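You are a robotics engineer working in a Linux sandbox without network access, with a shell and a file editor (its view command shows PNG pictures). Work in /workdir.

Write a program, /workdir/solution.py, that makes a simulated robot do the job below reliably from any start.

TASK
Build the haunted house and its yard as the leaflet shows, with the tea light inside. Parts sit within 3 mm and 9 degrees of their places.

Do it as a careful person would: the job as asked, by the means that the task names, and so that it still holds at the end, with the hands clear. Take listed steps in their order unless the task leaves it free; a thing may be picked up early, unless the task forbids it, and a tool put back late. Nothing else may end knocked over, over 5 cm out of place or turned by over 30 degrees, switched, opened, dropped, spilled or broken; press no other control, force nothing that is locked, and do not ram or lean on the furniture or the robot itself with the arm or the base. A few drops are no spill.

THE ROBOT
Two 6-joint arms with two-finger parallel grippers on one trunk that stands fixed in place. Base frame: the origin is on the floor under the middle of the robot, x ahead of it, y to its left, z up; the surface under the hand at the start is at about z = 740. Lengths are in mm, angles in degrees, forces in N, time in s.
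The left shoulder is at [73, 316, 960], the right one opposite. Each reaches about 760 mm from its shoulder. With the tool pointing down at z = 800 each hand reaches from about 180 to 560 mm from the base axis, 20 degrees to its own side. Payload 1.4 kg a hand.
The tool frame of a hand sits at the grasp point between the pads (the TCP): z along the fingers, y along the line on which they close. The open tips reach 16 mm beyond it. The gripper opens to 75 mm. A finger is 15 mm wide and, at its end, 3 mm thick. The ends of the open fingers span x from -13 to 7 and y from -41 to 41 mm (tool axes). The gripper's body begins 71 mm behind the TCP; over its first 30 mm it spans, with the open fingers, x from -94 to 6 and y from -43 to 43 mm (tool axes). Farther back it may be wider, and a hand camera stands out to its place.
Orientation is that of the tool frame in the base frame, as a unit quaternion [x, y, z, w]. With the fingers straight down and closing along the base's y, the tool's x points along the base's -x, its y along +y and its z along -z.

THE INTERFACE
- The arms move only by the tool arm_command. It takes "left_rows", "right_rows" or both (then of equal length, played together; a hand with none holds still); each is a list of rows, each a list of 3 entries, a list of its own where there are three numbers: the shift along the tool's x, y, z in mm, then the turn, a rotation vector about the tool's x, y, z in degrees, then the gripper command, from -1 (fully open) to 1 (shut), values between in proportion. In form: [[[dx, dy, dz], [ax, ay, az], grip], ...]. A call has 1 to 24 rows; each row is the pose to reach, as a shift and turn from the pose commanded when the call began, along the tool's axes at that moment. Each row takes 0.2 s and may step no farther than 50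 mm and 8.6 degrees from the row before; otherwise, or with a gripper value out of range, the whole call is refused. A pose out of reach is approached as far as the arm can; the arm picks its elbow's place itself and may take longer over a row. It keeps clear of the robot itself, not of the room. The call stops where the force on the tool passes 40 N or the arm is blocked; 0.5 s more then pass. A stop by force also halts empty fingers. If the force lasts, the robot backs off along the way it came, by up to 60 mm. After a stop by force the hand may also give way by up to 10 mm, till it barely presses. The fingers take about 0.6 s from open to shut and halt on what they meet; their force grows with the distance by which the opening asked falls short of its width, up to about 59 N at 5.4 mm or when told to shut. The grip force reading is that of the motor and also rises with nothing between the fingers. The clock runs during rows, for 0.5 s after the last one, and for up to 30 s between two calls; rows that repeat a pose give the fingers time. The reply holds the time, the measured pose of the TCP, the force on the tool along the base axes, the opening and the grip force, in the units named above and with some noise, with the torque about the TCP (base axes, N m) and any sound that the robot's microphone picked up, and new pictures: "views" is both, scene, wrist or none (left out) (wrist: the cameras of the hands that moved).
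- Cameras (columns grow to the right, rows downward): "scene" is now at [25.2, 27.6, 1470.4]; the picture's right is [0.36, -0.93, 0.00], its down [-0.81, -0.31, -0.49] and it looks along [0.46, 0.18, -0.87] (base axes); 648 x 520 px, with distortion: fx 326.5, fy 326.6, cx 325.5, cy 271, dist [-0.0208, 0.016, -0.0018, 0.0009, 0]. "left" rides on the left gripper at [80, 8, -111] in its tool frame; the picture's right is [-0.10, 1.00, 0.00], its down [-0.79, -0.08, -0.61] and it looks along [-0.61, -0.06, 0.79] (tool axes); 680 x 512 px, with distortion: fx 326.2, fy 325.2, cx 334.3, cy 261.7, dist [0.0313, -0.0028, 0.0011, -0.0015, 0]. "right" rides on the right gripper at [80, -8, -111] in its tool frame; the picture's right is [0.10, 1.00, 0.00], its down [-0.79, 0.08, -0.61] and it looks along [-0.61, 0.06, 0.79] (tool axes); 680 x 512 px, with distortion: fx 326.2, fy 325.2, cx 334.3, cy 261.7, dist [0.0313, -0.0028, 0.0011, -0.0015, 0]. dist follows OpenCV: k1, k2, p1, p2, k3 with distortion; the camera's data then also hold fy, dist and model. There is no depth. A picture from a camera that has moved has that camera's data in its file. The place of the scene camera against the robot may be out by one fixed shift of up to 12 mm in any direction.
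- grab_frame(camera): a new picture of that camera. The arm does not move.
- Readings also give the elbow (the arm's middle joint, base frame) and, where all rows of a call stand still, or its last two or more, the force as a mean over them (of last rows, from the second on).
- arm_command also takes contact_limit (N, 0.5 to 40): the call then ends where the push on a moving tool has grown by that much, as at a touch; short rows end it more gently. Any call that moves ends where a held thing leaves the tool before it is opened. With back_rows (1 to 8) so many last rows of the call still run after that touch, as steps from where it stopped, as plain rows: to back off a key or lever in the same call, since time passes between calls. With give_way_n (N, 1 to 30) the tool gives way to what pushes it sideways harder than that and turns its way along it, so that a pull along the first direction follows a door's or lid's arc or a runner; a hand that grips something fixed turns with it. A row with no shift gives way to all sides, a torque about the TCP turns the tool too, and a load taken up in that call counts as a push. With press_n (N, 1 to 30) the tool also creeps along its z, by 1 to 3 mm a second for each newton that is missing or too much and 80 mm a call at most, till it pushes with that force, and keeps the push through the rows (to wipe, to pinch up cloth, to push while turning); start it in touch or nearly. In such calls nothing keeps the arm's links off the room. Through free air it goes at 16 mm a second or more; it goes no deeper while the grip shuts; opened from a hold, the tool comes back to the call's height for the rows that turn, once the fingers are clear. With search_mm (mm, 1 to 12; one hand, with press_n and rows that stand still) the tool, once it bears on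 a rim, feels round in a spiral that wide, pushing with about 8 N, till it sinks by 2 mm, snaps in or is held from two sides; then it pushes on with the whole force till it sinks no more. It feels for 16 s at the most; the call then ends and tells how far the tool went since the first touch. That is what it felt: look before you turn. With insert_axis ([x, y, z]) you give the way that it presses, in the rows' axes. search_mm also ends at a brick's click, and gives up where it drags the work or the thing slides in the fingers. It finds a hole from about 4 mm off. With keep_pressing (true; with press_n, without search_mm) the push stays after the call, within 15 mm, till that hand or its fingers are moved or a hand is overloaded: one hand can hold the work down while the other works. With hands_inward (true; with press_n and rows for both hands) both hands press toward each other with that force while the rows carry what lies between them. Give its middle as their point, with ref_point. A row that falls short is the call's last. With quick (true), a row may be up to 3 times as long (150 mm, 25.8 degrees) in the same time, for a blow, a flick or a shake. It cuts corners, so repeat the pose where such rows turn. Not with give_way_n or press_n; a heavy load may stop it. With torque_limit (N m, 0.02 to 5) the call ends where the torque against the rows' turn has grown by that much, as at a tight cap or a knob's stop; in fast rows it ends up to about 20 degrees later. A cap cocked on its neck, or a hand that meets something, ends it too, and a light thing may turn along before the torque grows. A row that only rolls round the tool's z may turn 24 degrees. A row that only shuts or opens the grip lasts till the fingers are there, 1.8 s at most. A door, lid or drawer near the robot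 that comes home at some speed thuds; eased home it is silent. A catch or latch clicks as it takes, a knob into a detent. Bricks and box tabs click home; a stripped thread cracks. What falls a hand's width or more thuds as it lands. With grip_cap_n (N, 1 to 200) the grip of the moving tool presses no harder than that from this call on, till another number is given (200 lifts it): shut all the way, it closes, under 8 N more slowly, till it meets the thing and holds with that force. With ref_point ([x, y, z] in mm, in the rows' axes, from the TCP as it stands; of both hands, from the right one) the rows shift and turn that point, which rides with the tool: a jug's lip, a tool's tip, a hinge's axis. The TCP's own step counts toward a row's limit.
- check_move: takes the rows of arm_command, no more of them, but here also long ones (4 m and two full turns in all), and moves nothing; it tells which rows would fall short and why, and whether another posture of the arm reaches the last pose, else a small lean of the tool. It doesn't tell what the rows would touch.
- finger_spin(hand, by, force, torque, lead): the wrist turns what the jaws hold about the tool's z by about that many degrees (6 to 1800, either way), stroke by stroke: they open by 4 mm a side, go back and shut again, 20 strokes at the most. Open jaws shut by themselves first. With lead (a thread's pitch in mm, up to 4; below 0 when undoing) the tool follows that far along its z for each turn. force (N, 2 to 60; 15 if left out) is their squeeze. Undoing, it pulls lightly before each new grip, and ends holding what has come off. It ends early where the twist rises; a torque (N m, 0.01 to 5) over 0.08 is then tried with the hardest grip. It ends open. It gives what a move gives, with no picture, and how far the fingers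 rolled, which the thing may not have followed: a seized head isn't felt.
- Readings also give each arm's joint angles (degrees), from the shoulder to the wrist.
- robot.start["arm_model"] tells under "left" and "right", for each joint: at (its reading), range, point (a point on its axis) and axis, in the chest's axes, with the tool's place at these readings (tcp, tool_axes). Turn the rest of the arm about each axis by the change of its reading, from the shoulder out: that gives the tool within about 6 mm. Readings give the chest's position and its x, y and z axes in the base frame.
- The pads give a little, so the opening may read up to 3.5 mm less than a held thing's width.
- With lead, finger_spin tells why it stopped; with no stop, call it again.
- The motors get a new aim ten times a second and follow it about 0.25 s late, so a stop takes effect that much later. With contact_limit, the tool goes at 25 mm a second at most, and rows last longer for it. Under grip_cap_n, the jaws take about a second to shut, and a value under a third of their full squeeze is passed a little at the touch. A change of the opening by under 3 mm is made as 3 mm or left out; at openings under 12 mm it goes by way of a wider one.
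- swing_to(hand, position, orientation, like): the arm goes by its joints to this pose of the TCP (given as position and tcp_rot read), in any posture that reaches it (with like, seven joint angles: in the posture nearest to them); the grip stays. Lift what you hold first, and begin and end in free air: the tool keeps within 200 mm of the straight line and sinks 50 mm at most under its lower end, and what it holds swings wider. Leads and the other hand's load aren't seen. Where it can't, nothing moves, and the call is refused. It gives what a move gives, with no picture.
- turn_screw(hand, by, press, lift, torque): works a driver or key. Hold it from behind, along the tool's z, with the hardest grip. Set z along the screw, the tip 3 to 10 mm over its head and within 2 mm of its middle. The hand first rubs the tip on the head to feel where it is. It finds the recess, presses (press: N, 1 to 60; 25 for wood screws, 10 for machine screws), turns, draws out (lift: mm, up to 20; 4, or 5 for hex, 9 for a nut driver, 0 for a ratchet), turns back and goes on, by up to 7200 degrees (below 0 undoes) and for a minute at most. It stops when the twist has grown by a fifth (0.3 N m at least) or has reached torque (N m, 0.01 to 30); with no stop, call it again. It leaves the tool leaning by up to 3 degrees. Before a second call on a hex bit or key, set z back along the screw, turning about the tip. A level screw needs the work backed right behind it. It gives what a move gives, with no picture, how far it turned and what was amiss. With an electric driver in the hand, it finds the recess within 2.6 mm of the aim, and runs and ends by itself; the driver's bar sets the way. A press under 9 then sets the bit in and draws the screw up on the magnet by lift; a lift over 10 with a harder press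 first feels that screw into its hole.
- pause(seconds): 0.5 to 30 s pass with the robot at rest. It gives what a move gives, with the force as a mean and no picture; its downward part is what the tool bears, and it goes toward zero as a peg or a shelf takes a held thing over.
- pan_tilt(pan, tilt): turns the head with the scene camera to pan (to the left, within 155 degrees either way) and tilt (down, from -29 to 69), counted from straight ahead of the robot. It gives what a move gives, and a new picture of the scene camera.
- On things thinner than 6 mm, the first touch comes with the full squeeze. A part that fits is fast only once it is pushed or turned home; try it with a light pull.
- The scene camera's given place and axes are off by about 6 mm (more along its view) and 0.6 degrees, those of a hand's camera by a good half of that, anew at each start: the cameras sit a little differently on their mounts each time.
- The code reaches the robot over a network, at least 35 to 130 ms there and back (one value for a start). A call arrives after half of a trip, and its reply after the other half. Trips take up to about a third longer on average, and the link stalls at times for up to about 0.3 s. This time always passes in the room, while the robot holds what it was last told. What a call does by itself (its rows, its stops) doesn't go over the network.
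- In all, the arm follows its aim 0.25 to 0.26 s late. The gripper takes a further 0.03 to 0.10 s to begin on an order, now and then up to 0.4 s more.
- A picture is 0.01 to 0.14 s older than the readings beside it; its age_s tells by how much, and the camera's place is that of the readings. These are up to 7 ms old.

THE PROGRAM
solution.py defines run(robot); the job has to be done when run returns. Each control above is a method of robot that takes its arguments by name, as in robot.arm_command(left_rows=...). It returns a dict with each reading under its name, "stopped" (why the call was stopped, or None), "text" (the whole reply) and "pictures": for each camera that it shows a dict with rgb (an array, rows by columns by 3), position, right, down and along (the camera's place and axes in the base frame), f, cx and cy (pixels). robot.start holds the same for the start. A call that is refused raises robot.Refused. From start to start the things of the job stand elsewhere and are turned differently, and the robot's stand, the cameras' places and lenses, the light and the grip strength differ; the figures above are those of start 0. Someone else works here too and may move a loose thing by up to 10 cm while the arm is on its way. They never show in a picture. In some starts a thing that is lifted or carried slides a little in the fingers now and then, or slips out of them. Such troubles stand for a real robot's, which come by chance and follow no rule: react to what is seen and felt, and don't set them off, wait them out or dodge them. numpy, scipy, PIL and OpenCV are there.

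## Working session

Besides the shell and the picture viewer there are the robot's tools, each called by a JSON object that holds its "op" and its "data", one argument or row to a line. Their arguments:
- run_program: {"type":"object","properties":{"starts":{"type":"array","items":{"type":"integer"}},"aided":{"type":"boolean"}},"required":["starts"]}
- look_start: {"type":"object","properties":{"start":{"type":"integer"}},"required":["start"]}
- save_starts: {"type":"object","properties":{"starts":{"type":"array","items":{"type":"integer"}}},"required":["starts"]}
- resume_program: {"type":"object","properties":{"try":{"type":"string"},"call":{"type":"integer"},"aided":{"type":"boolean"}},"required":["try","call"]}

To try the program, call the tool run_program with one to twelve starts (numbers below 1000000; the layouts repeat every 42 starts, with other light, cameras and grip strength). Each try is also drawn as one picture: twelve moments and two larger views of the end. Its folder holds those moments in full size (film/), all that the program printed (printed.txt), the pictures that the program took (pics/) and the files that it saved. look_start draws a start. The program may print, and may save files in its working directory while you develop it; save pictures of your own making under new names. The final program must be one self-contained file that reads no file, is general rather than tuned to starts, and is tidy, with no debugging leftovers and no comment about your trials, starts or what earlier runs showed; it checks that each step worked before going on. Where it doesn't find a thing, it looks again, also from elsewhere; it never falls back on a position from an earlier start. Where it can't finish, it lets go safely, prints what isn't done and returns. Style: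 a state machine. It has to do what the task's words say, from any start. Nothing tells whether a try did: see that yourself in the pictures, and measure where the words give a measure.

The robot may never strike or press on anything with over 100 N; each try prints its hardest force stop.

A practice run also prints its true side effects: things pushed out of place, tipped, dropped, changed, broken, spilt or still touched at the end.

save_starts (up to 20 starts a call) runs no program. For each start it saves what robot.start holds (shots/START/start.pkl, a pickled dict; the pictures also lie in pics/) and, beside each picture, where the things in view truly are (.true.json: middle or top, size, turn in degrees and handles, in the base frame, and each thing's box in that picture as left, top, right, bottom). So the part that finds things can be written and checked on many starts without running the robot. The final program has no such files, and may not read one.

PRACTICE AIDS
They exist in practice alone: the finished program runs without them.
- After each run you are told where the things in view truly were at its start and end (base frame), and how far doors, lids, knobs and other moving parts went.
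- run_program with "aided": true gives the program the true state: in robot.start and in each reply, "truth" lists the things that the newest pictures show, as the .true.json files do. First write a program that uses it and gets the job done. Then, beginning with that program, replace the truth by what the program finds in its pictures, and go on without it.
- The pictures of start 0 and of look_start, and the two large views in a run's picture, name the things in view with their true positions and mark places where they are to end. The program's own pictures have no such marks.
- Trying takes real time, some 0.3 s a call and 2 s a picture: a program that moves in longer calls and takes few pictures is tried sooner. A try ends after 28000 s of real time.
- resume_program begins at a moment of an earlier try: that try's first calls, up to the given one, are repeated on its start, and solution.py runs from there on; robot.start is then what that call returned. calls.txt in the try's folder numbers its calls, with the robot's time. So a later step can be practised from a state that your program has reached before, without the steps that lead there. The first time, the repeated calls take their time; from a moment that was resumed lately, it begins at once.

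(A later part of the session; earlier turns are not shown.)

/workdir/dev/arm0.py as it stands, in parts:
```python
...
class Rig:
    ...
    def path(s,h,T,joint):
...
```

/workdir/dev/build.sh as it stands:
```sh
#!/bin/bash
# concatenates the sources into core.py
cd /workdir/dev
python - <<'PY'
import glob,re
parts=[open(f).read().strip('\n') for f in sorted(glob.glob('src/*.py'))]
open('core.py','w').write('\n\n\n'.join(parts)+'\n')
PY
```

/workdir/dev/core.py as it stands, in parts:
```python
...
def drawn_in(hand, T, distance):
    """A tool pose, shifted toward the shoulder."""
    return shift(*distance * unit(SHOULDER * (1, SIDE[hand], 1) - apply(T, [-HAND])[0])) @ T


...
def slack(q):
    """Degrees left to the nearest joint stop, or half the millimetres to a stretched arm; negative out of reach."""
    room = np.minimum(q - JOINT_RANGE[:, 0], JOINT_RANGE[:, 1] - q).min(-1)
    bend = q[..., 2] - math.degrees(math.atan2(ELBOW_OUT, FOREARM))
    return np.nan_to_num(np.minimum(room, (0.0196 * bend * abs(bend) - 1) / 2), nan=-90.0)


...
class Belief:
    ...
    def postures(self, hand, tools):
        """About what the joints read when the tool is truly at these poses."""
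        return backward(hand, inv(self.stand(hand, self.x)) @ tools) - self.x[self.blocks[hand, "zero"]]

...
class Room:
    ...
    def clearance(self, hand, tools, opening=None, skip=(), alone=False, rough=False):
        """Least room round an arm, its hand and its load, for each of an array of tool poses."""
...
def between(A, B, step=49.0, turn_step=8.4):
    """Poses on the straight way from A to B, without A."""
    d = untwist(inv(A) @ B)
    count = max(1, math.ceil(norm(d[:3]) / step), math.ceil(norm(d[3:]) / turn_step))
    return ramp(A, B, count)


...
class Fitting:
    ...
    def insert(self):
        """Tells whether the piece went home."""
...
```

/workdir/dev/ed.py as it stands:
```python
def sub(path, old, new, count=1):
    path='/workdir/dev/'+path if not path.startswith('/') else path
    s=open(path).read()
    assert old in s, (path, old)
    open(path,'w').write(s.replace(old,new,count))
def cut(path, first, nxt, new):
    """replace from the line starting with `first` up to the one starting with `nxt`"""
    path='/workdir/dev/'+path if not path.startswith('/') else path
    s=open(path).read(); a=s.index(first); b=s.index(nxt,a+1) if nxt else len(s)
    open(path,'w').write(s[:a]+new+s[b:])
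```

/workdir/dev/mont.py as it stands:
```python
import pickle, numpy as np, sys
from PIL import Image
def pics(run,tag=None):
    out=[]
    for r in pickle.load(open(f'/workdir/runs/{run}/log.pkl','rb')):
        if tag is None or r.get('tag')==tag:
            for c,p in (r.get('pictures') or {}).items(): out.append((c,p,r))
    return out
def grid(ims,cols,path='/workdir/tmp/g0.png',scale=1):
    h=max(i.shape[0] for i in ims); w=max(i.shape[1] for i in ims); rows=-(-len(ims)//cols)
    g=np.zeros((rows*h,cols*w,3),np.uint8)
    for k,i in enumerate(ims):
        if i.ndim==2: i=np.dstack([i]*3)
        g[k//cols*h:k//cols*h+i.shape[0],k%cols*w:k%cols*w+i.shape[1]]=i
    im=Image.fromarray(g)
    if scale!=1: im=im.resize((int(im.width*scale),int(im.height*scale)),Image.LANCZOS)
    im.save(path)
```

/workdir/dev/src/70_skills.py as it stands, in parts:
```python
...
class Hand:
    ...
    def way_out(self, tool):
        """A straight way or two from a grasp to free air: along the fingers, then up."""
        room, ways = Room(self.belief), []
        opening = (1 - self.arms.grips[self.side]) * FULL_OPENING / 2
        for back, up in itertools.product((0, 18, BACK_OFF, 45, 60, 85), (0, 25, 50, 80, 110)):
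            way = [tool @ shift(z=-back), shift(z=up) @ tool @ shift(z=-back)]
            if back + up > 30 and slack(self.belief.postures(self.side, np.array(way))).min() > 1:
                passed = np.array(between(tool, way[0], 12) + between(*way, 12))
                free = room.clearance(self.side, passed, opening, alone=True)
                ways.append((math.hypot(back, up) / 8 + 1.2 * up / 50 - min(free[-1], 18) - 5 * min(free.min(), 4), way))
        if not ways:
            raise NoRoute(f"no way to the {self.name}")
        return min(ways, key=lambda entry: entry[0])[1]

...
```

```bash
cd /workdir/dev; cat src/45_eyes.py src/65_finding.py
```

```text
class Eyes:
    def __init__(self, robot, belief, rng):
        self.robot, self.belief, self.rng = robot, belief, rng
        self.lenses = {camera: Lens(data) for camera, data in robot.start["pictures"].items()}

    def take(self, camera):
        return Picture(camera, self.robot.grab_frame(camera=camera)["pictures"][camera])

    def match(self, picture, edges, relation, least_share, floor=None):
        """Fit edges to a picture; None if they are not in view."""
        T, H, prior = self.belief.predict(relation)
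        if len(edges) < 12 or edges.in_picture(picture, T)[2].sum() < 8:
            return None
        fit = fine_fit(picture, edges, T, prior, coarse_fit(picture, edges, T, prior, self.rng))
        fit.found, fit.lesson = fit.share > least_share and fit.surprise < 60, (relation, H, prior)
        if floor is not None:
            gained = inv(fit.covariance) - inv(prior)
            fit.covariance = inv(inv(prior) + gained @ inv(np.eye(6) + np.diag(np.square(floor)) @ gained))
        return fit

    def accept(self, fit):
        if fit:
            self.belief.learn(*fit.lesson, fit.pose, fit.covariance)
        return fit

    def fingers(self, picture):
        hand = picture.camera
        return self.accept(self.match(picture, finger_edges(self.belief.arms[hand].opening),
                                      lambda x: inv(self.belief.mount(hand, x)), 0.5))

    def thing(self, picture, name, without=None, least_share=0.5):
        """Fit a thing, with the pieces that stand in it, where it is believed to be."""
        belief, room = self.belief, Room(self.belief)
        view = belief.camera(picture)
        names = [name] + [child for child in belief.children(name) if child != without]
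        edges = Edges.join([room.edges_seen(part, view, picture.camera, picture).moved(
            inv(room.poses[name]) @ room.poses[part]) for part in names])
        fit = self.match(picture, edges, lambda x: inv(belief.camera(picture, x)) @ belief.pose(name, x),
                         least_share, [0.4] * 3 + [0.15] * 3 if len(names) > 1 else None)
        if fit and name in LOOSE:
            fit.found = all(gap(view @ fit.pose, room.poses[other])[0] > 30 for other in LOOSE if other != name)
        return fit

    def find(self, picture, name, moves=None, frame=np.eye(4), without=None):
        """Learn where a thing is. If it fits poorly, it is also sought as far round as it may have moved."""
        fit = self.thing(picture, name, without)
        if fit is not None and moves is not None and (fit.share < 0.75 or fit.surprise > 25):
            before = self.belief.P.copy()
            self.belief.loosen(name, moves, frame)
            wider = self.thing(picture, name, without)
            sure = wider and (name in BOARDS or wider.share > 0.68 and wider.amount > 25)
            if sure and wider.share > fit.share + (0.1 if fit.surprise < 25 else -0.03):
                return self.accept(wider)
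            self.belief.P = before
        return self.accept(fit)

    def likely_poses(self, picture, name, area, level, yaws, count, apart):
        """The upright poses within an area that fit a picture best, judged coarsely."""
        belief = self.belief
        view, middle = belief.camera(picture), np.mean(area, 0)
        parts = [(name, np.eye(4))] + [(child, belief.local(child)) for child in belief.children(name)]
        blur = 8 if kind_of(name) in ("base", "rack") else 4
        step = 0.65 * blur * norm(view[:3, 3] - (*middle, level)) / picture.focal[0]
        spots = np.array([shift(x, y, level) for x in np.arange(area[0][0], area[1][0], step)
                          for y in np.arange(area[0][1], area[1][1], step)])
        poses, scores = [], []
        for yaw in yaws:
            eye = inv(flat(*middle, level, yaw)) @ view
            edges = Edges.join([facing_edges(SHAPES[kind_of(part)], (inv(local) @ eye)[:3, 3]).moved(local)
                                for part, local in parts])
            poses.append(spots @ turn(2, yaw))
            scores.append(edge_scores(picture, edges, inv(view) @ poses[-1], blur, 20 * blur))
        poses, scores, best = np.concatenate(poses), np.concatenate(scores), []
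        for _ in range(count):
            best.append(poses[scores.argmax()])
            scores[norm(poses[:, :2, 3] - best[-1][:2, 3]) < apart] = -9
        return best

    def choose(self, picture, name, poses, spread, least_share=0.5):
        """Put a thing at the one of several poses where it fits the picture best; gives that fit."""
        belief, rated = self.belief, []
        before = belief.things[name].parent, belief.local(name), spread
        for pose in poses:
            belief.put(name, None, pose, spread)
            fit = self.thing(picture, name, least_share=least_share)
            if fit:
                rated.append((fit.share * min(fit.amount, 30), fit, pose))
        if not rated:
            belief.put(name, *before)
            return None
        _, fit, pose = max(rated, key=lambda entry: entry[0])
        belief.put(name, None, pose, np.multiply(spread, (10, 10, 1, 1, 1, 5)))
        fit.lesson = (fit.lesson[0], *belief.predict(fit.lesson[0])[1:])
        return self.accept(fit)

    def viewpoints(self, hand, target, distances, count=5000, elevations=(12, 90)):
        """Reachable tool poses from which the hand's camera has a point in its clear field."""
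        rng, mount = self.rng, camera_mount(hand)
        rise = np.degrees(np.arcsin(rng.uniform(*np.sin(np.radians(elevations)), count)))
        views = (shift(*target) @ turn(2, rng.uniform(0, 360, count)) @ turn(0, 90 + rise)
                 @ twist(np.outer(-rng.uniform(*distances, count), np.eye(6)[2]))
                 @ turn(2, rng.uniform(0, 360, count)) @ turn(0, -rng.uniform(8, 20, count)))
        tools = views @ inv(mount)
        postures = self.belief.postures(hand, tools)
        good = slack(postures) > 7
        return tools[good], views[good], postures[good]

    def best_views(self, hand, target, names, distances, elevations=(12, 90), facing=None, alone=False):
        """Free tool poses that show the named things, the most telling first."""
        room = Room(self.belief)
        tools, views, postures = self.viewpoints(hand, target, distances, elevations=elevations)
        effort = norm((postures - room.postures[hand]) * (1, 1, 1, 0.5, 0.5, 0.3)) / 100
        aslant = 0 if facing is None else 1 - abs(unit(views[:, :3, 3] - target) @ facing)
        order = np.argsort(0.5 * effort + 2 * aslant + self.rng.uniform(0, 1, len(tools)))
        free = []
        for batch in np.array_split(order[:600], 12):
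            if len(free) < 24 and len(batch):
                free += list(batch[room.clearance(hand, tools[batch], alone=alone, rough=True) > 20])
        rated = []
        for i in free[:24]:
            room.suppose(hand, tools[i])
            gain = sum(self.gain(room, name, views[i], hand) for name in names)
            rated.append((gain - effort[i], i))
        return [tools[i] for _, i in sorted(rated, reverse=True)]

    def gain(self, room, name, view, camera):
        """How much a picture would tell about where a thing is."""
        lens, T = self.lenses[camera], inv(view) @ room.poses[name]
        edges = room.edges_seen(name, view, camera, lens)
        if len(edges) < 12:
            return -5.0
        _, normals, weights = edges.in_picture(lens, T)
        J = np.einsum("ni,nia->na", normals, pixel_jacobian(lens, edges, T))
        J *= np.maximum(self.belief.spread(name), [0.3] * 3 + [0.1] * 3)
        return np.linalg.slogdet(np.eye(6) + (J.T * weights) @ J / (0.35 + weights.sum() / 300))[1] / 2
# --------------------------------------------------------------------------
# Finding the things
# --------------------------------------------------------------------------

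TABLE = np.array([(200, -560), (700, 600)])
NOWHERE = shift(z=-500)
IN_SLOT = [0.5, 0.2, 0.2, 0.5, 0.2, 0.2]
LOOSE_IN_PLACE = np.array([1.5, 1.5, 2.5, 3, 2.5, 2])
BOARD_MOVES, LOOSE_MOVES = [8, 8, 0, 0, 0, 4], [6, 6, 2, 3, 3, 7]


@dataclass
class Search:
    """How a thing is sought in a picture from afar."""
    side: tuple  # the range of y where it is sought first
    yaws: range
    candidates: int
    spread: list
    alike: tuple = (np.eye(4),)  # poses in which it looks much the same


RACK_YAWS, ROOF_ALIKE = range(-114, -65, 6), (np.eye(4), flat(9, 0, 0, 180))
SEARCHES = {
    "base": Search((-200, 300), range(0, 360, 8), 2, [8, 8, 0.1, 0.05, 0.05, 4], tuple(turn(2, [0, 90, 180, 270]))),
    "left rack": Search((100, 560), RACK_YAWS, 3, [8, 8, 0.1, 0.05, 0.05, 4]),
    "right rack": Search((-480, 0), RACK_YAWS, 3, [8, 8, 0.1, 0.05, 0.05, 4]),
    "left roof board": Search((-480, 100), range(0, 180, 12), 4, [5, 5, 3, 4, 4, 7], ROOF_ALIKE),
    "right roof board": Search((-480, 100), range(0, 180, 12), 4, [5, 5, 3, 4, 4, 7], ROOF_ALIKE),
    "tea light": Search((-520, 100), range(1), 6, [4, 4, 5, 6, 6, 0]),
}


class Missing(Trouble):
    """A thing is not where it was."""

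    def __init__(self, name):
        super().__init__(f"the {name} is not where it was")
        self.name = name


def tilt_of(pose):
    return math.degrees(math.acos(min(1.0, pose[2, 2])))


class Finder:
    def __init__(self, robot, belief, arms, eyes):
        self.robot, self.belief, self.arms, self.eyes = robot, belief, arms, eyes
        for name in SEARCHES:
            belief.put(name, None, NOWHERE, [0] * 6)
        for name, spot in STOCK.items():
            belief.put(name, spot.board, spot.place, IN_SLOT)
        belief.keep_out = [(np.eye(4), np.array([(200, -900, 0), (1200, 900, 885.0)]))]
        self.behind, self.front = None, None

    def search(self, picture, name, widely):
        """Seek a thing in one picture: near where it last was, or else on its side of the table."""
        search, last = SEARCHES[name], self.belief.pose(name)
        area, yaws = np.c_[TABLE[:, 0], search.side], search.yaws
        if widely:
            area, yaws = TABLE, range(0, 360, yaws.step) if len(yaws) > 1 else yaws
        elif last[2, 3] > 0:
            area = last[:2, 3] + [[-130], [130]]
            yaws = heading(last) + np.arange(-42, 43, 6) if name in RACKS else yaws
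        poses = self.eyes.likely_poses(picture, name, area, TOP - 4 * (name == "tea light"), yaws, search.candidates, 40)
        others = np.array([self.belief.pose(other)[:3, 3] for other in LOOSE if other != name])
        poses = [pose @ alike for pose in poses for alike in search.alike
                 if name in BOARDS or norm(others - pose[:3, 3]).min() > 45]
        return self.eyes.choose(picture, name, poses, search.spread)

    def overviews(self):
        """Pictures of the whole table: from the head with the arms out of its way, then from elsewhere."""
        self.arms.park_both()
        yield self.eyes.take("scene")
        for pan in (0, -25, 25):
            yield Picture("scene", self.robot.pan_tilt(pan=pan, tilt=58)["pictures"]["scene"])
        for hand in SIDE:
            self.arms.park(hand, np.array([15, 0, 75, 90, 90, 0.0]))
            yield self.eyes.take(hand)
            self.arms.park(hand)

    def survey(self, names):
        """Find things from afar; gives those that were not found."""
        for attempt, picture in enumerate(self.overviews()):
            for name in (name for name in BOARDS if name not in names):
                self.eyes.find(picture, name, BOARD_MOVES)
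            names = [name for name in names if not self.search(picture, name, attempt > 0)]
            if not names:
                break
        if not set(names) & set(BOARDS):
            self.fence_in()
        return names

    def fence_in(self):
        """Keep the arms high wherever other things may stand: behind the boards and beside the kit."""
        corners = {name: footprint(name, self.belief.pose(name)) for name in SEARCHES if self.belief.pose(name)[2, 3] > 0}
        if self.behind is None:
            x = np.mean([self.belief.pose(rack)[0, 3] for rack in RACKS])
            self.front = min(corners[rack][:, 0].min() for rack in RACKS)
            foot = max(x + 185, corners["base"][:, 0].max() + 35)
            self.behind = [(self.belief.pose("left rack"), np.array([(-200, 170, -50), (170, 500, 115.0)])),
                           (shift(foot, 0, TABLE_Z) @ turn(1, 25), np.array([(0, -1200, 0), (600, 1200, 330.0)]))]
        across = np.concatenate(list(corners.values()))[:, 1]
        self.belief.keep_out = self.behind + [(np.eye(4), np.array([(200, low, 0), (1200, high, 860.0)])) for low, high in (
            (across.max() + 120, 1200), (-1200, across.min() - 120))]

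    def view(self, hand, views):
        """Take a picture from the first of some tool poses that the hand can get to."""
        for tool in views[:5]:
            try:
                self.arms.go(hand, tool)
                return self.eyes.take(hand)
            except NoRoute:
                continue
        return None

    def boards_in(self, picture, without=None):
        return {name: self.eyes.find(picture, name, BOARD_MOVES, without=without) for name in BOARDS}

    def calibrate(self, hand, wanted=4):
        """Learn an arm's errors from pictures of its fingers and of the base in unlike postures."""
        used, good = [self.belief.arms[hand].joints], 0
        for _ in range(wanted + 3):
            tools, _, postures = self.eyes.viewpoints(hand, self.belief.pose("base")[:3, 3], (250, 340), elevations=(42, 90))
            unlike = np.min([norm((postures - q) * (0.5, 1, 1, 1, 1, 0.5)) for q in used], 0)
            tools = tools[np.argsort(abs(unlike - 60) + norm(postures - used[-1]) / 8)[:100]]
            picture = self.view(hand, tools[Room(self.belief).clearance(hand, tools, alone=True, rough=True) > 27])
            if picture is None:
                continue
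            used.append(self.belief.arms[hand].joints)
            if good < 2:
                self.eyes.fingers(picture)
            good += bool(self.boards_in(picture)["base"])
            if good == wanted:
                return
        raise Missing("base")

    def close_views(self, name, count, distances=(170, 250), elevations=(45, 90)):
        """Pictures of a thing from nearby, by the nearer hand first."""
        middle = apply(self.belief.pose(name), SKINS[kind_of(name)]).mean(0)
        for hand in sorted(SIDE, key=lambda hand: -SIDE[hand] * middle[1]):
            for _ in range(count):
                picture = self.view(hand, self.eyes.best_views(hand, middle, [name], distances, elevations, alone=True))
                if picture is not None:
                    yield picture

    def examine(self, name):
        """A close look at a loose thing, which may lie either way round, and aslant on a board's edge."""
        search, last = SEARCHES[name], self.belief.pose(name)
        level = [flat(*last[:2, 3], TOP + 0.5, heading(last)) @ alike for alike in search.alike]
        aslant = [pose @ shift(z=10) @ turn(2, way) @ turn(0, 20) @ turn(2, -way) @ shift(z=-10)
                  for pose in level for way in range(0, 360, 60)]
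        lower = [shift(z=-BOARD) @ pose for pose in level]
        for picture in self.close_views(name, 2):
            self.boards_in(picture)
            spread = np.multiply(search.spread, (1, 1, 1.5, 1.2, 1.2, 1))
            fit = self.eyes.choose(picture, name, level, spread, 0.75) or self.eyes.choose(picture, name, level + lower + aslant, spread, 0.6)
            if fit:
                pose = self.belief.pose(name)
                support = min((TABLE_Z, TOP), key=lambda z: abs(z - pose[2, 3]))
                if tilt_of(pose) < 6 and abs(pose[2, 3] - support) < 5:
                    self.belief.put(name, None, flat(*pose[:2, 3], support, heading(pose)), np.multiply(spread, 0.3))
                    self.eyes.find(picture, name)
                return
        raise Missing(name)

    def offset(self, picture, name):
        """How far a piece is seen from the place it was put in, as distance and angle; None if the picture cannot tell."""
        belief = self.belief
        if not self.eyes.find(picture, belief.things[name].parent, BOARD_MOVES, without=name):
            return None
        before = belief.x.copy(), belief.P.copy()
        belief.loosen(name, LOOSE_IN_PLACE * (1, 1, 1, 1, 1, name != "tea light"))
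        fit = self.eyes.find(picture, name)
        middle = shift(*SKINS[kind_of(name)].mean(0))
        offset = gap(belief.things[name].nominal @ middle, belief.local(name) @ middle)
        belief.x, belief.P = before
        return offset if fit else None if fit is None or fit.share > 0.35 else (math.inf, math.inf)

    def sits(self, picture, name):
        """Whether a piece is seen in the place it was put in; None if the picture cannot tell."""
        offset = self.offset(picture, name)
        return offset and bool(offset[0] < 2.9 and offset[1] < 6)

    def confirm(self, name, cameras=()):
        """Whether a piece sits where it was put, by pictures from where the hands are and, if need be, from elsewhere."""
        against = 0
        for picture in itertools.chain(map(self.eyes.take, cameras), self.close_views(name, 2, (170, 300), (20, 70))):
            sits = self.sits(picture, name)
            if sits:
                self.eyes.find(picture, name)
                return True
            against += sits is not None
            if against > 2:
                break
        return False

    def displaced(self, names):
        """Those of the pieces on the base that are seen to be out of their places."""
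        verdicts = {name: set() for name in names}
        for picture in self.close_views("base", 1, (230, 320), (30, 60)):
            for name in (name for name in names if True not in verdicts[name]):
                verdicts[name].add(self.sits(picture, name))
        return [name for name in names if verdicts[name] - {None} == {False} and not self.confirm(name)]
```

```bash
cd /tmp/smoke/start5; grep -n -E "PRINT|hop |RECOVER|at base|INSERT" log.txt | cut -c1-150 | head -80; grep -n -B12 -A3 "no way to the pumpkin" log.txt | cut -c1-200
```

```text
23:   4.8 #3   at base [448.2 131.0 752.0] yaw -177.4 tilt 0.0
122:  48.8 #26   at base [451.6 130.2 752.0] yaw -177.2 tilt 0.0
154:  63.3 #36   at base [451.8 130.1 752.0] yaw -177.2 tilt 0.0
161:  63.3 #36   at base [451.8 130.1 752.0] yaw -177.2 tilt 0.0
188:  78.5 #46   at base [379.6 111.2 752.0] yaw -176.7 tilt 0.0
195:  78.5 #46   at base [379.6 111.2 752.0] yaw -176.7 tilt 0.0
202:  78.5 #46   at base [379.6 111.2 752.0] yaw -176.7 tilt 0.0
209:  78.5 #46   hop tea light right grasp 55 cost 3.3 to place
262: 110.8 #65   INSERT tea light right recess manner 1 OK 7s
275: 115.5 #69   hop left wall left grasp 14 cost 0.0 to place
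328: 148.1 #87   INSERT left wall left slot manner -1 OK 7s
341: 153.2 #91   hop right wall left grasp 14 cost 0.0 to place
398: 180.7 #110   INSERT right wall left slot manner 1 OK 7s
411: 185.8 #114   hop window gable left grasp 17 cost 0.0 to place
470: 223.5 #138   INSERT window gable left lap manner 0 OK 13s
483: 228.6 #142   hop door gable left grasp 17 cost 0.0 to place
541: 258.5 #164   INSERT door gable left lap manner 0 OK 13s
554: 263.6 #168   hop ridge left grasp 15 cost 1.0 to place
607: 294.4 #186   INSERT ridge left lap manner 0 OK 6s
620: 299.7 #190   hop left roof board left grasp 21 cost 11.4 to stop base [0.0 -62.0]
646: 320.7 #199 PRINT carry: no free way for the left arm
647: 320.7 #199 RECOVER left roof board cpu 91
672: 339.2 #209   INSERT left roof board left flat manner 0 OK 4s
689: 350.7 #215   at base [379.4 110.6 752.0] yaw -176.8 tilt 0.0
696: 350.7 #215   hop left roof board left grasp 0 cost 3.1 to place
764: 383.6 #234   INSERT left roof board left pegs manner 1 OK 8s
777: 388.5 #238   hop right roof board right grasp 10 cost 1.0 to place
853: 422.2 #262   INSERT right roof board right pegs manner 1 OK 13s
866: 426.9 #266   hop bat left grasp 15 cost 1.2 to place
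915: 457.1 #284   INSERT bat left lap manner 0 OK 6s
928: 462.0 #288   hop forked tree left grasp 47 cost 0.5 to place
981: 495.8 #308   INSERT forked tree left slot manner 1 OK 7s
994: 501.3 #312   hop tall tree left grasp 44 cost 1.0 to place
1046: 533.1 #333   INSERT tall tree left lap manner 0 OK 11s
1059: 538.2 #337   hop left gravestone left grasp 7 cost 13.9 to stop base [70.0 -96.0]
1111: 571.8 #357   INSERT left gravestone left slot manner -1 OK 7s
1124: 576.7 #361   hop left gravestone left grasp 65 cost 7.0 to place
1175: 603.5 #379   INSERT left gravestone left slot manner -1 OK 7s
1188: 608.4 #383   hop right gravestone right grasp 68 cost 7.9 to place
1239: 640.8 #402   INSERT right gravestone right slot manner -1 OK 7s
1252: 645.5 #406   hop pumpkin right grasp 16 cost 14.7 to stop base [70.0 -96.0]
1306: 687.2 #427   INSERT pumpkin right slot manner 1 OK 7s
1309: 690.1 #429 PRINT fit: no way to the pumpkin
1310: 690.1 #429 RECOVER pumpkin cpu 134
1312: 693.7 #430 PRINT recover: no free way for the right arm
1313: 693.7 #430 RECOVER pumpkin cpu 139
1314: 693.7 #430 PRINT recover: no free way for the right arm
1315: 693.7 #430 RECOVER pumpkin cpu 143
1316: 693.7 #430 PRINT recover: no free way for the right arm
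1317: 693.7 #430 RECOVER pumpkin cpu 147
1318: 693.7 #430 PRINT recover: no free way for the right arm
1319: 693.7 #430 RECOVER pumpkin cpu 151
1320: 693.7 #430 PRINT recover: no free way for the right arm
1321: 693.7 #430 RECOVER pumpkin cpu 155
1322: 693.7 #430 PRINT recover: no free way for the right arm
1323: 693.7 #430 RECOVER pumpkin cpu 159
1326: 702.7 #432   at base [379.6 110.2 752.0] yaw -176.8 tilt 0.0
1333: 702.7 #432   hop pumpkin left grasp 67 cost 7.7 to place
1385: 724.5 #449   INSERT pumpkin left slot manner -1 OK 7s
1398: 729.4 #453   hop ghost right grasp 48 cost 7.5 to stop base [70.0 -96.0]
1451: 767.6 #473   INSERT ghost right slot manner 1 OK 7s
1464: 772.5 #477   hop ghost left grasp 13 cost 0.1 to place
1517: 806.9 #496   INSERT ghost left slot manner -1 OK 7s
1530: 812.0 #500   hop left fence right grasp 16 cost 9.0 to stop base [70.0 -96.0]
1583: 851.8 #521   INSERT left fence right slot manner 1 FAIL 7s
1617: 864.5 #533   INSERT left fence right slot manner 1 FAIL 7s
1651: 877.2 #545   INSERT left fence right slot manner 1 OK 7s
1654: 880.1 #547 PRINT fit: no way to the left fence
1655: 880.1 #547 RECOVER left fence cpu 176
1657: 883.3 #548 PRINT recover: no free way for the right arm
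1658: 883.3 #548 RECOVER left fence cpu 181
1659: 883.3 #548 PRINT recover: no free way for the right arm
1660: 883.3 #548 RECOVER left fence cpu 186
1661: 883.3 #548 PRINT recover: no free way for the right arm
1662: 883.3 #548 RECOVER left fence cpu 190
1665: 891.7 #550   at base [378.9 110.6 752.0] yaw -176.9 tilt 0.0
1672: 891.7 #550   hop left fence left grasp 15 cost 0.0 to place
1724: 916.7 #568   INSERT left fence left slot manner -1 OK 7s
1737: 921.8 #572   hop right fence right grasp 16 cost 2.1 to place
1790: 960.6 #593   INSERT right fence right slot manner 1 OK 7s
1297- 687.2 #427         (l base: sh 0.90 am 586 su 0 d [-0.0 0.0 -0.0 -0.0 0.0 -0.0])
1298- 687.2 #427       l base: ok sh 0.90 am 586 su 0 d [-0.0 0.0 -0.0 -0.0 0.0 -0.0]
1299- 687.2 #427         (r base: sh 0.90 am 476 su 0 d [0.0 -0.3 0.0 0.0 -0.0 0.1])
1300- 687.2 #427       r base: ok sh 0.90 am 476 su 0 d [0.0 -0.3 0.0 0.0 -0.0 0.1]
1301- 687.2 #427         (l pumpkin: sh 0.90 am 50 su 0 d [0.1 0.1 -0.1 0.0 -0.0 -0.0])
1302- 687.2 #427       l pumpkin: ok sh 0.90 am 50 su 0 d [0.1 0.1 -0.1 0.0 -0.0 -0.0]
1303- 687.2 #427         (r pumpkin: sh 0.90 am 41 su 0 d [-0.0 -0.0 -0.0 -0.0 0.0 0.0])
1304- 687.2 #427       r pumpkin: ok sh 0.90 am 41 su 0 d [-0.0 -0.0 -0.0 -0.0 0.0 0.0]
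1305- 687.2 #427   GLANCE press_home pumpkin aim [0.0 -2.0] read [0.1 -0.3 -7.5] seen [0.0 -0.0 -7.6] state [0.0 -0.0 0.0 1.8 -2.2 -0.1]
1306- 687.2 #427   INSERT pumpkin right slot manner 1 OK 7s
1307- 689.1 #428     r relax<let_go rows 2 lag [0.2 0.6 -3.1] w 3.2 F [0.0 0.0 0.0] state [0.2 -0.3 3.0 1.4 -2.0 0.1] edge [0.2 -0.3 -4.6]
1308- 690.1 #429     r jaws<let_go rows 2 lag [-0.4 -1.2 -2.9] w 13.5 F [0.0 0.0 0.0] state [-0.4 -1.7 3.0 1.4 -2.0 0.1] edge [-0.4 -1.7 -4.6]
1309: 690.1 #429 PRINT fit: no way to the pumpkin
1310- 690.1 #429 RECOVER pumpkin cpu 134
1311- 693.7 #430     l travel<travel rows 15 lag [-0.8 -0.2 2.7] w 36.5 F [0.0 0.0 0.0] 
1312- 693.7 #430 PRINT recover: no free way for the right arm
```

```bash
cd /tmp/smoke/start5; cat > /tmp/q.py <<'EOF'
import sys; sys.path.insert(0,'/workdir/dev')
from load import *
import pickle
L=pickle.load(open('calls.pkl','rb'))
for n,k,kw,r in L:
    if 410<=n<=432 and k=='arm_command':
        h='left' if 'left_rows' in kw else 'right'
        q=np.delete(r[h+'_joint angles'],2); print(n,h,q.round(1),round(float(slack(q)),1),r.get('reach'))
EOF
python3 /tmp/q.py; sed -n 1252,1296p log.txt | grep -v "(" | cut -c1-200
```

```text
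410 right [-5.  45.2 91.5 43.3 82.  94.8] 23.2 None
412 right [-5.  45.2 91.5 43.3 82.  94.8] 23.2 None
413 right [-5.  42.8 90.4 46.8 82.  94.8] 23.2 None
414 left [ -8.1  -4.6 100.2  62.2  89.9  -7.7] 25.8 None
415 right [ 38.8  26.4  83.9  38.6  89.5 -30.5] 47.7 None
416 right [  68.1   45.7   79.5   32.9   94.5 -113.9] 4.1 None
417 right [  68.1   49.6   79.5   32.9   94.5 -113.9] 4.1 None
418 left [-20.1  52.  100.2  67.7  31.4 -49.3] 20.3 None
421 right [  68.1   51.1   79.8   31.2   94.5 -114.2] 3.8 None
422 right [  68.    51.3   80.7   30.    94.5 -114.3] 3.7 None
425 right [  70.    79.7   23.    76.7   99.9 -113.6] 0.3 None
428 right [  70.    77.1   27.6   74.2   99.9 -113.7] 1.4 None
429 right [  70.    79.3   23.2   76.5   99.9 -113.7] 0.4 None
430 left [-44.9  -9.6 100.2  69.8  89.9  -0.3] 18.2 None
431 right [  7.   16.   67.1  63.  123.1 -54.1] 25.0 None
432 right [-44.9  -9.6  99.8  69.8  90.1  -0.3] 18.2 None
 645.5 #406   hop pumpkin right grasp 16 cost 14.7 to stop base [70.0 -96.0]
 645.5 #406 PICK pumpkin cpu 130
 654.7 #408     r travel<travel rows 37 lag [-1.1 -0.3 -3.7] w 21.0 F [0.0 0.0 0.0] 
 654.7 #409       r fingers: ok sh 0.90 am 93 su 0 d [0.0 -0.0 0.0 -0.0 0.0 0.0]
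 654.7 #409       r right rack: ok sh 0.90 am 361 su 1 d [-0.4 -0.2 0.1 -0.0 0.0 0.1]
 654.7 #409       r pumpkin: ok sh 0.90 am 79 su 0 d [-0.2 0.1 -0.0 -0.0 -0.0 0.0]
 657.3 #410     r slide<take_hold rows 7 lag [-1.8 0.7 -3.8] w 21.0 F [0.0 0.0 0.0] 
 657.3 #411       r fingers: ok sh 0.90 am 93 su 0 d [0.0 -0.0 0.0 -0.0 0.0 0.0]
 657.3 #411       r right rack: ok sh 0.90 am 397 su 0 d [1.4 0.7 -0.0 0.0 -0.0 -0.2]
 657.3 #411       r pumpkin: ok sh 0.90 am 96 su 0 d [0.1 -0.0 0.0 0.0 0.0 -0.0]
 659.0 #412     r jaws<take_hold rows 2 lag [-1.8 0.7 -3.8] w 3.2 F [0.0 0.0 0.0] 
 660.6 #413     r slide<rise rows 5 lag [1.7 -0.4 3.8] w 3.2 F [0.0 0.0 0.0] 
 660.6 #413     drawn pumpkin True shortfall 0.0
 660.6 #413 CARRY pumpkin cpu 131
 665.0 #414     l travel<travel rows 19 lag [1.2 0.2 3.4] w 36.5 F [0.0 0.0 0.0] 
 676.8 #417     r travel<travel rows 50 lag [-0.2 1.3 -2.1] w 3.2 F [0.0 0.0 0.0] 
 676.8 #417 FIT pumpkin cpu 132
 680.0 #418     l travel<travel rows 13 lag [-2.3 -0.5 -1.3] w 36.5 F [0.0 0.0 0.0] 
 680.0 #419       l base: ok sh 0.90 am 698 su 0 d [0.3 0.2 -0.1 -0.0 0.0 -0.1]
 680.0 #419       l pumpkin: ok sh 0.90 am 84 su 0 d [0.1 0.4 0.3 0.1 0.1 -0.0]
 680.0 #420       r base: ok sh 0.90 am 439 su 0 d [-0.0 -0.2 -0.1 0.0 -0.0 0.1]
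 680.0 #420       r pumpkin: ok sh 0.90 am 47 su 0 d [-0.1 -0.0 -0.0 0.0 0.0 0.0]
 681.9 #421     r slide<hover rows 2 lag [-1.2 -1.2 -4.6] w 3.2 F [0.0 0.0 0.0] state [0.1 -2.1 11.7 -16.0 -0.0 0.0] edge [0.1 -2.1 3.4]
 683.3 #422     r slide<land rows 4 lag [-0.7 0.1 -5.3] w 3.2 F [0.0 0.0 0.0] state [0.9 -0.7 6.2 -16.0 -0.1 0.1] edge [0.9 -0.7 -2.1]
 683.3 #424       l base: ok sh 0.90 am 686 su 0 d [-0.0 0.1 -0.0 -0.0 0.0 -0.0]
 683.3 #424       r base: ok sh 0.90 am 385 su 1 d [0.7 -0.9 -0.1 -0.0 -0.1 0.2]
 683.3 #424       l pumpkin: ok sh 0.90 am 64 su 0 d [-0.1 0.1 0.0 0.1 -0.1 -0.1]
 683.3 #424       r pumpkin: ok sh 0.90 am 43 su 0 d [0.0 -0.1 0.0 -0.0 -0.0 0.1]
 683.3 #424   GLANCE land pumpkin aim [0.0 -2.0] read [1.0 -0.8 -2.0] seen [0.0 -0.1 -2.1] state [0.0 0.0 6.2 -16.0 -0.0 -0.0]
 687.2 #425     r follow<right rows 12 lag [-6.4 -9.3 -13.6] w 3.2 F [0.0 0.0 0.0] state [0.1 -0.2 0.1 1.7 -2.1 -0.0] edge [0.1 -0.2 -7.5]
```

```bash
cd /workdir/dev; cat > /tmp/e.py <<'EOF'
import sys; sys.path.insert(0,'/workdir/dev')
from ed import *
sub('src/70_skills.py','''            if back + up > 30 and slack(self.belief.postures(self.side, np.array(way))).min() > 1:
                passed = np.array(between(tool, way[0], 12) + between(*way, 12))
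                free = room.clearance(self.side, passed, opening, alone=True)
                ways.append((math.hypot(back, up) / 8 + 1.2 * up / 50 - min(free[-1], 18) - 5 * min(free.min(), 4), way))
''','''            spare = slack(self.belief.postures(self.side, np.array([drawn_in(self.side, pose, 3) for pose in way]))).min()
            if back + up > 30 and spare > 0:
                passed = np.array(between(tool, way[0], 12) + between(*way, 12))
                free = room.clearance(self.side, passed, opening, alone=True)
                merit = min(free[-1], 18) + 5 * min(free.min(), 4) + 6 * min(spare, 2.5)
                ways.append((math.hypot(back, up) / 8 + 1.2 * up / 50 - merit, way))
''')
EOF
python3 /tmp/e.py; ./build.sh; cat plan.py; (time python3 plan.py 2 5 11 14 > /tmp/p1.txt) 2>/tmp/t1.txt & (python3 plan.py 18 29 23 40 > /tmp/p2.txt) ; wait; cat /tmp/p1.txt /tmp/p2.txt /tmp/t1.txt
```

```text
"""planning only: pieces are teleported"""
from fake import *
def plan(k,seed=0,show=False):
    R=Fake(k,seed); J=R.job=Job(R); B=J.belief; W=R.W; B.x[:len(W.x)-W.x.size]=B.x[:0]
    for key in B.blocks:
        if isinstance(key,tuple): B.x[B.blocks[key]]=W.x[W.blocks[key]]
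    for n in SEARCHES: B.put(n,None,W.pose(n),[1]*6)
    for h in SIDE: B.arms[h].joints=PARKED; B.arms[h].reading=forward(h,PARKED)
    J.finder.fence_in(); P=J.planner; t0=time.process_time(); notes=[]; b0=B.pose('base'); todo=list(J.todo)
    def do(h):
        B.put(h.start.name,h.end.spot.board,h.end.pose,[1]*6); J.spots[h.start.name]=h.end.spot
    def short(n): return ''.join(w[0] for w in n.split()[:-1])+n.split()[-1][:5]
    def arrange(todo):
        for _ in range(8):
            sl=P.arrangement(todo,J.finder.front)
            if sl is None: break
            board,goal,hop=sl.board,sl.goal,P.handle(sl)
            for _ in range(3):
                for n in P.swept(sl): do(P.next_hop(n,[],aside=True)); notes.append('aside:'+short(n))
            d=goal[:2,3]-B.pose(board)[:2,3]; notes.append(f'{short(board)}({d[0]:.0f},{d[1]:.0f},{heading(inv(B.pose(board))@goal):.0f};{short(hop.start.name)}{hop.cost:.0f})')
            for n in Room(B).lying_on(board): B.put(n,None,goal@inv(B.pose(board))@B.pose(n),[1]*6)
            B.put(board,None,goal,[1]*6); P.slid[board]+=1
    try: arrange(todo)
    except Trouble as e: notes.append('FAIL '+str(e))
    t1=time.process_time()
    for j,name in enumerate(todo):
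        again=False
        for i in range(5):
            try:
                o=P.in_the_way(name); h=P.next_hop(o or name,[],aside=bool(o)); do(h)
            except Trouble as e:
                if again: notes.append('FAIL:'+short(name)); break
                again=True; notes.append('|')
                try: arrange(todo[j:])
                except Trouble as e: notes.append('FAIL '+str(e))
                continue
            if h.end.spot is LEAFLET[name]:
                if 4<h.start.grasps[h.index].width and name not in LOOSE: notes.append('E:'+short(name))
                if h.cost>6: notes.append(f'{short(name)}={h.cost:.0f}')
                break
            notes.append(('aside:'+short(o)) if o else f'stop:{short(name)}{h.cost:.0f}')
        else: notes.append('FAIL:loop')
    print(f'{k:2d} base {b0[0,3]:.0f},{b0[1,3]:.0f},{heading(b0):.0f} front {J.finder.front:.0f} cpu {t1-t0:.0f}+{time.process_time()-t1:.0f}',*notes,flush=True)
    return J
if __name__=='__main__':
    for a in sys.argv[1:]: plan(int(a))
 2 base 486,149,-90 front 263 cpu 23+4 base(-120,0,10;base2) stop:pumpk5 stop:ghost6
 5 base 450,129,-177 front 316 cpu 53+12 lrack(-39,0,-7;rwall1) base(-60,-20,0;base2) stop:lrboard11 stop:lgrave14 E:lgrave lgrave=7 stop:pumpk14 E:pumpk pumpk=8 stop:ghost6 stop:lfence6
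11 base 500,45,10 front 323 cpu 55+12 aside:rrboard base(-120,0,10;base2) stop:rrboard9 stop:lgrave11 E:lgrave lgrave=6 E:rgrave rgrave=8 stop:ghost5
14 base 586,-40,-89 front 369 cpu 54+3 lrack(-39,15,14;rwall1) rrack(-39,0,-0;rgrave1) aside:lrboard base(-120,0,10;base3) stop:ftree5
18 base 465,15,10 front 340 cpu 96+10 lrack(-32,28,-7;rwall1) base(-60,0,0;base2) stop:rrboard10 stop:lgrave11 E:lgrave lgrave=6 E:rgrave rgrave=7 stop:ghost5
29 base 491,109,-95 front 279 cpu 6+9 stop:tlight8 stop:wgable11 wgable=6 stop:ridge9 stop:ftree6 stop:pumpk5
23 base 303,15,94 front 190 cpu 5+5 ridge=6 bat=8 stop:pumpk6
40 base 443,22,-91 front 286 cpu 5+6 stop:lrboard8 stop:ftree5 stop:pumpk5 stop:ghost6

real	3m39.026s
user	3m36.101s
sys	0m0.124s
```

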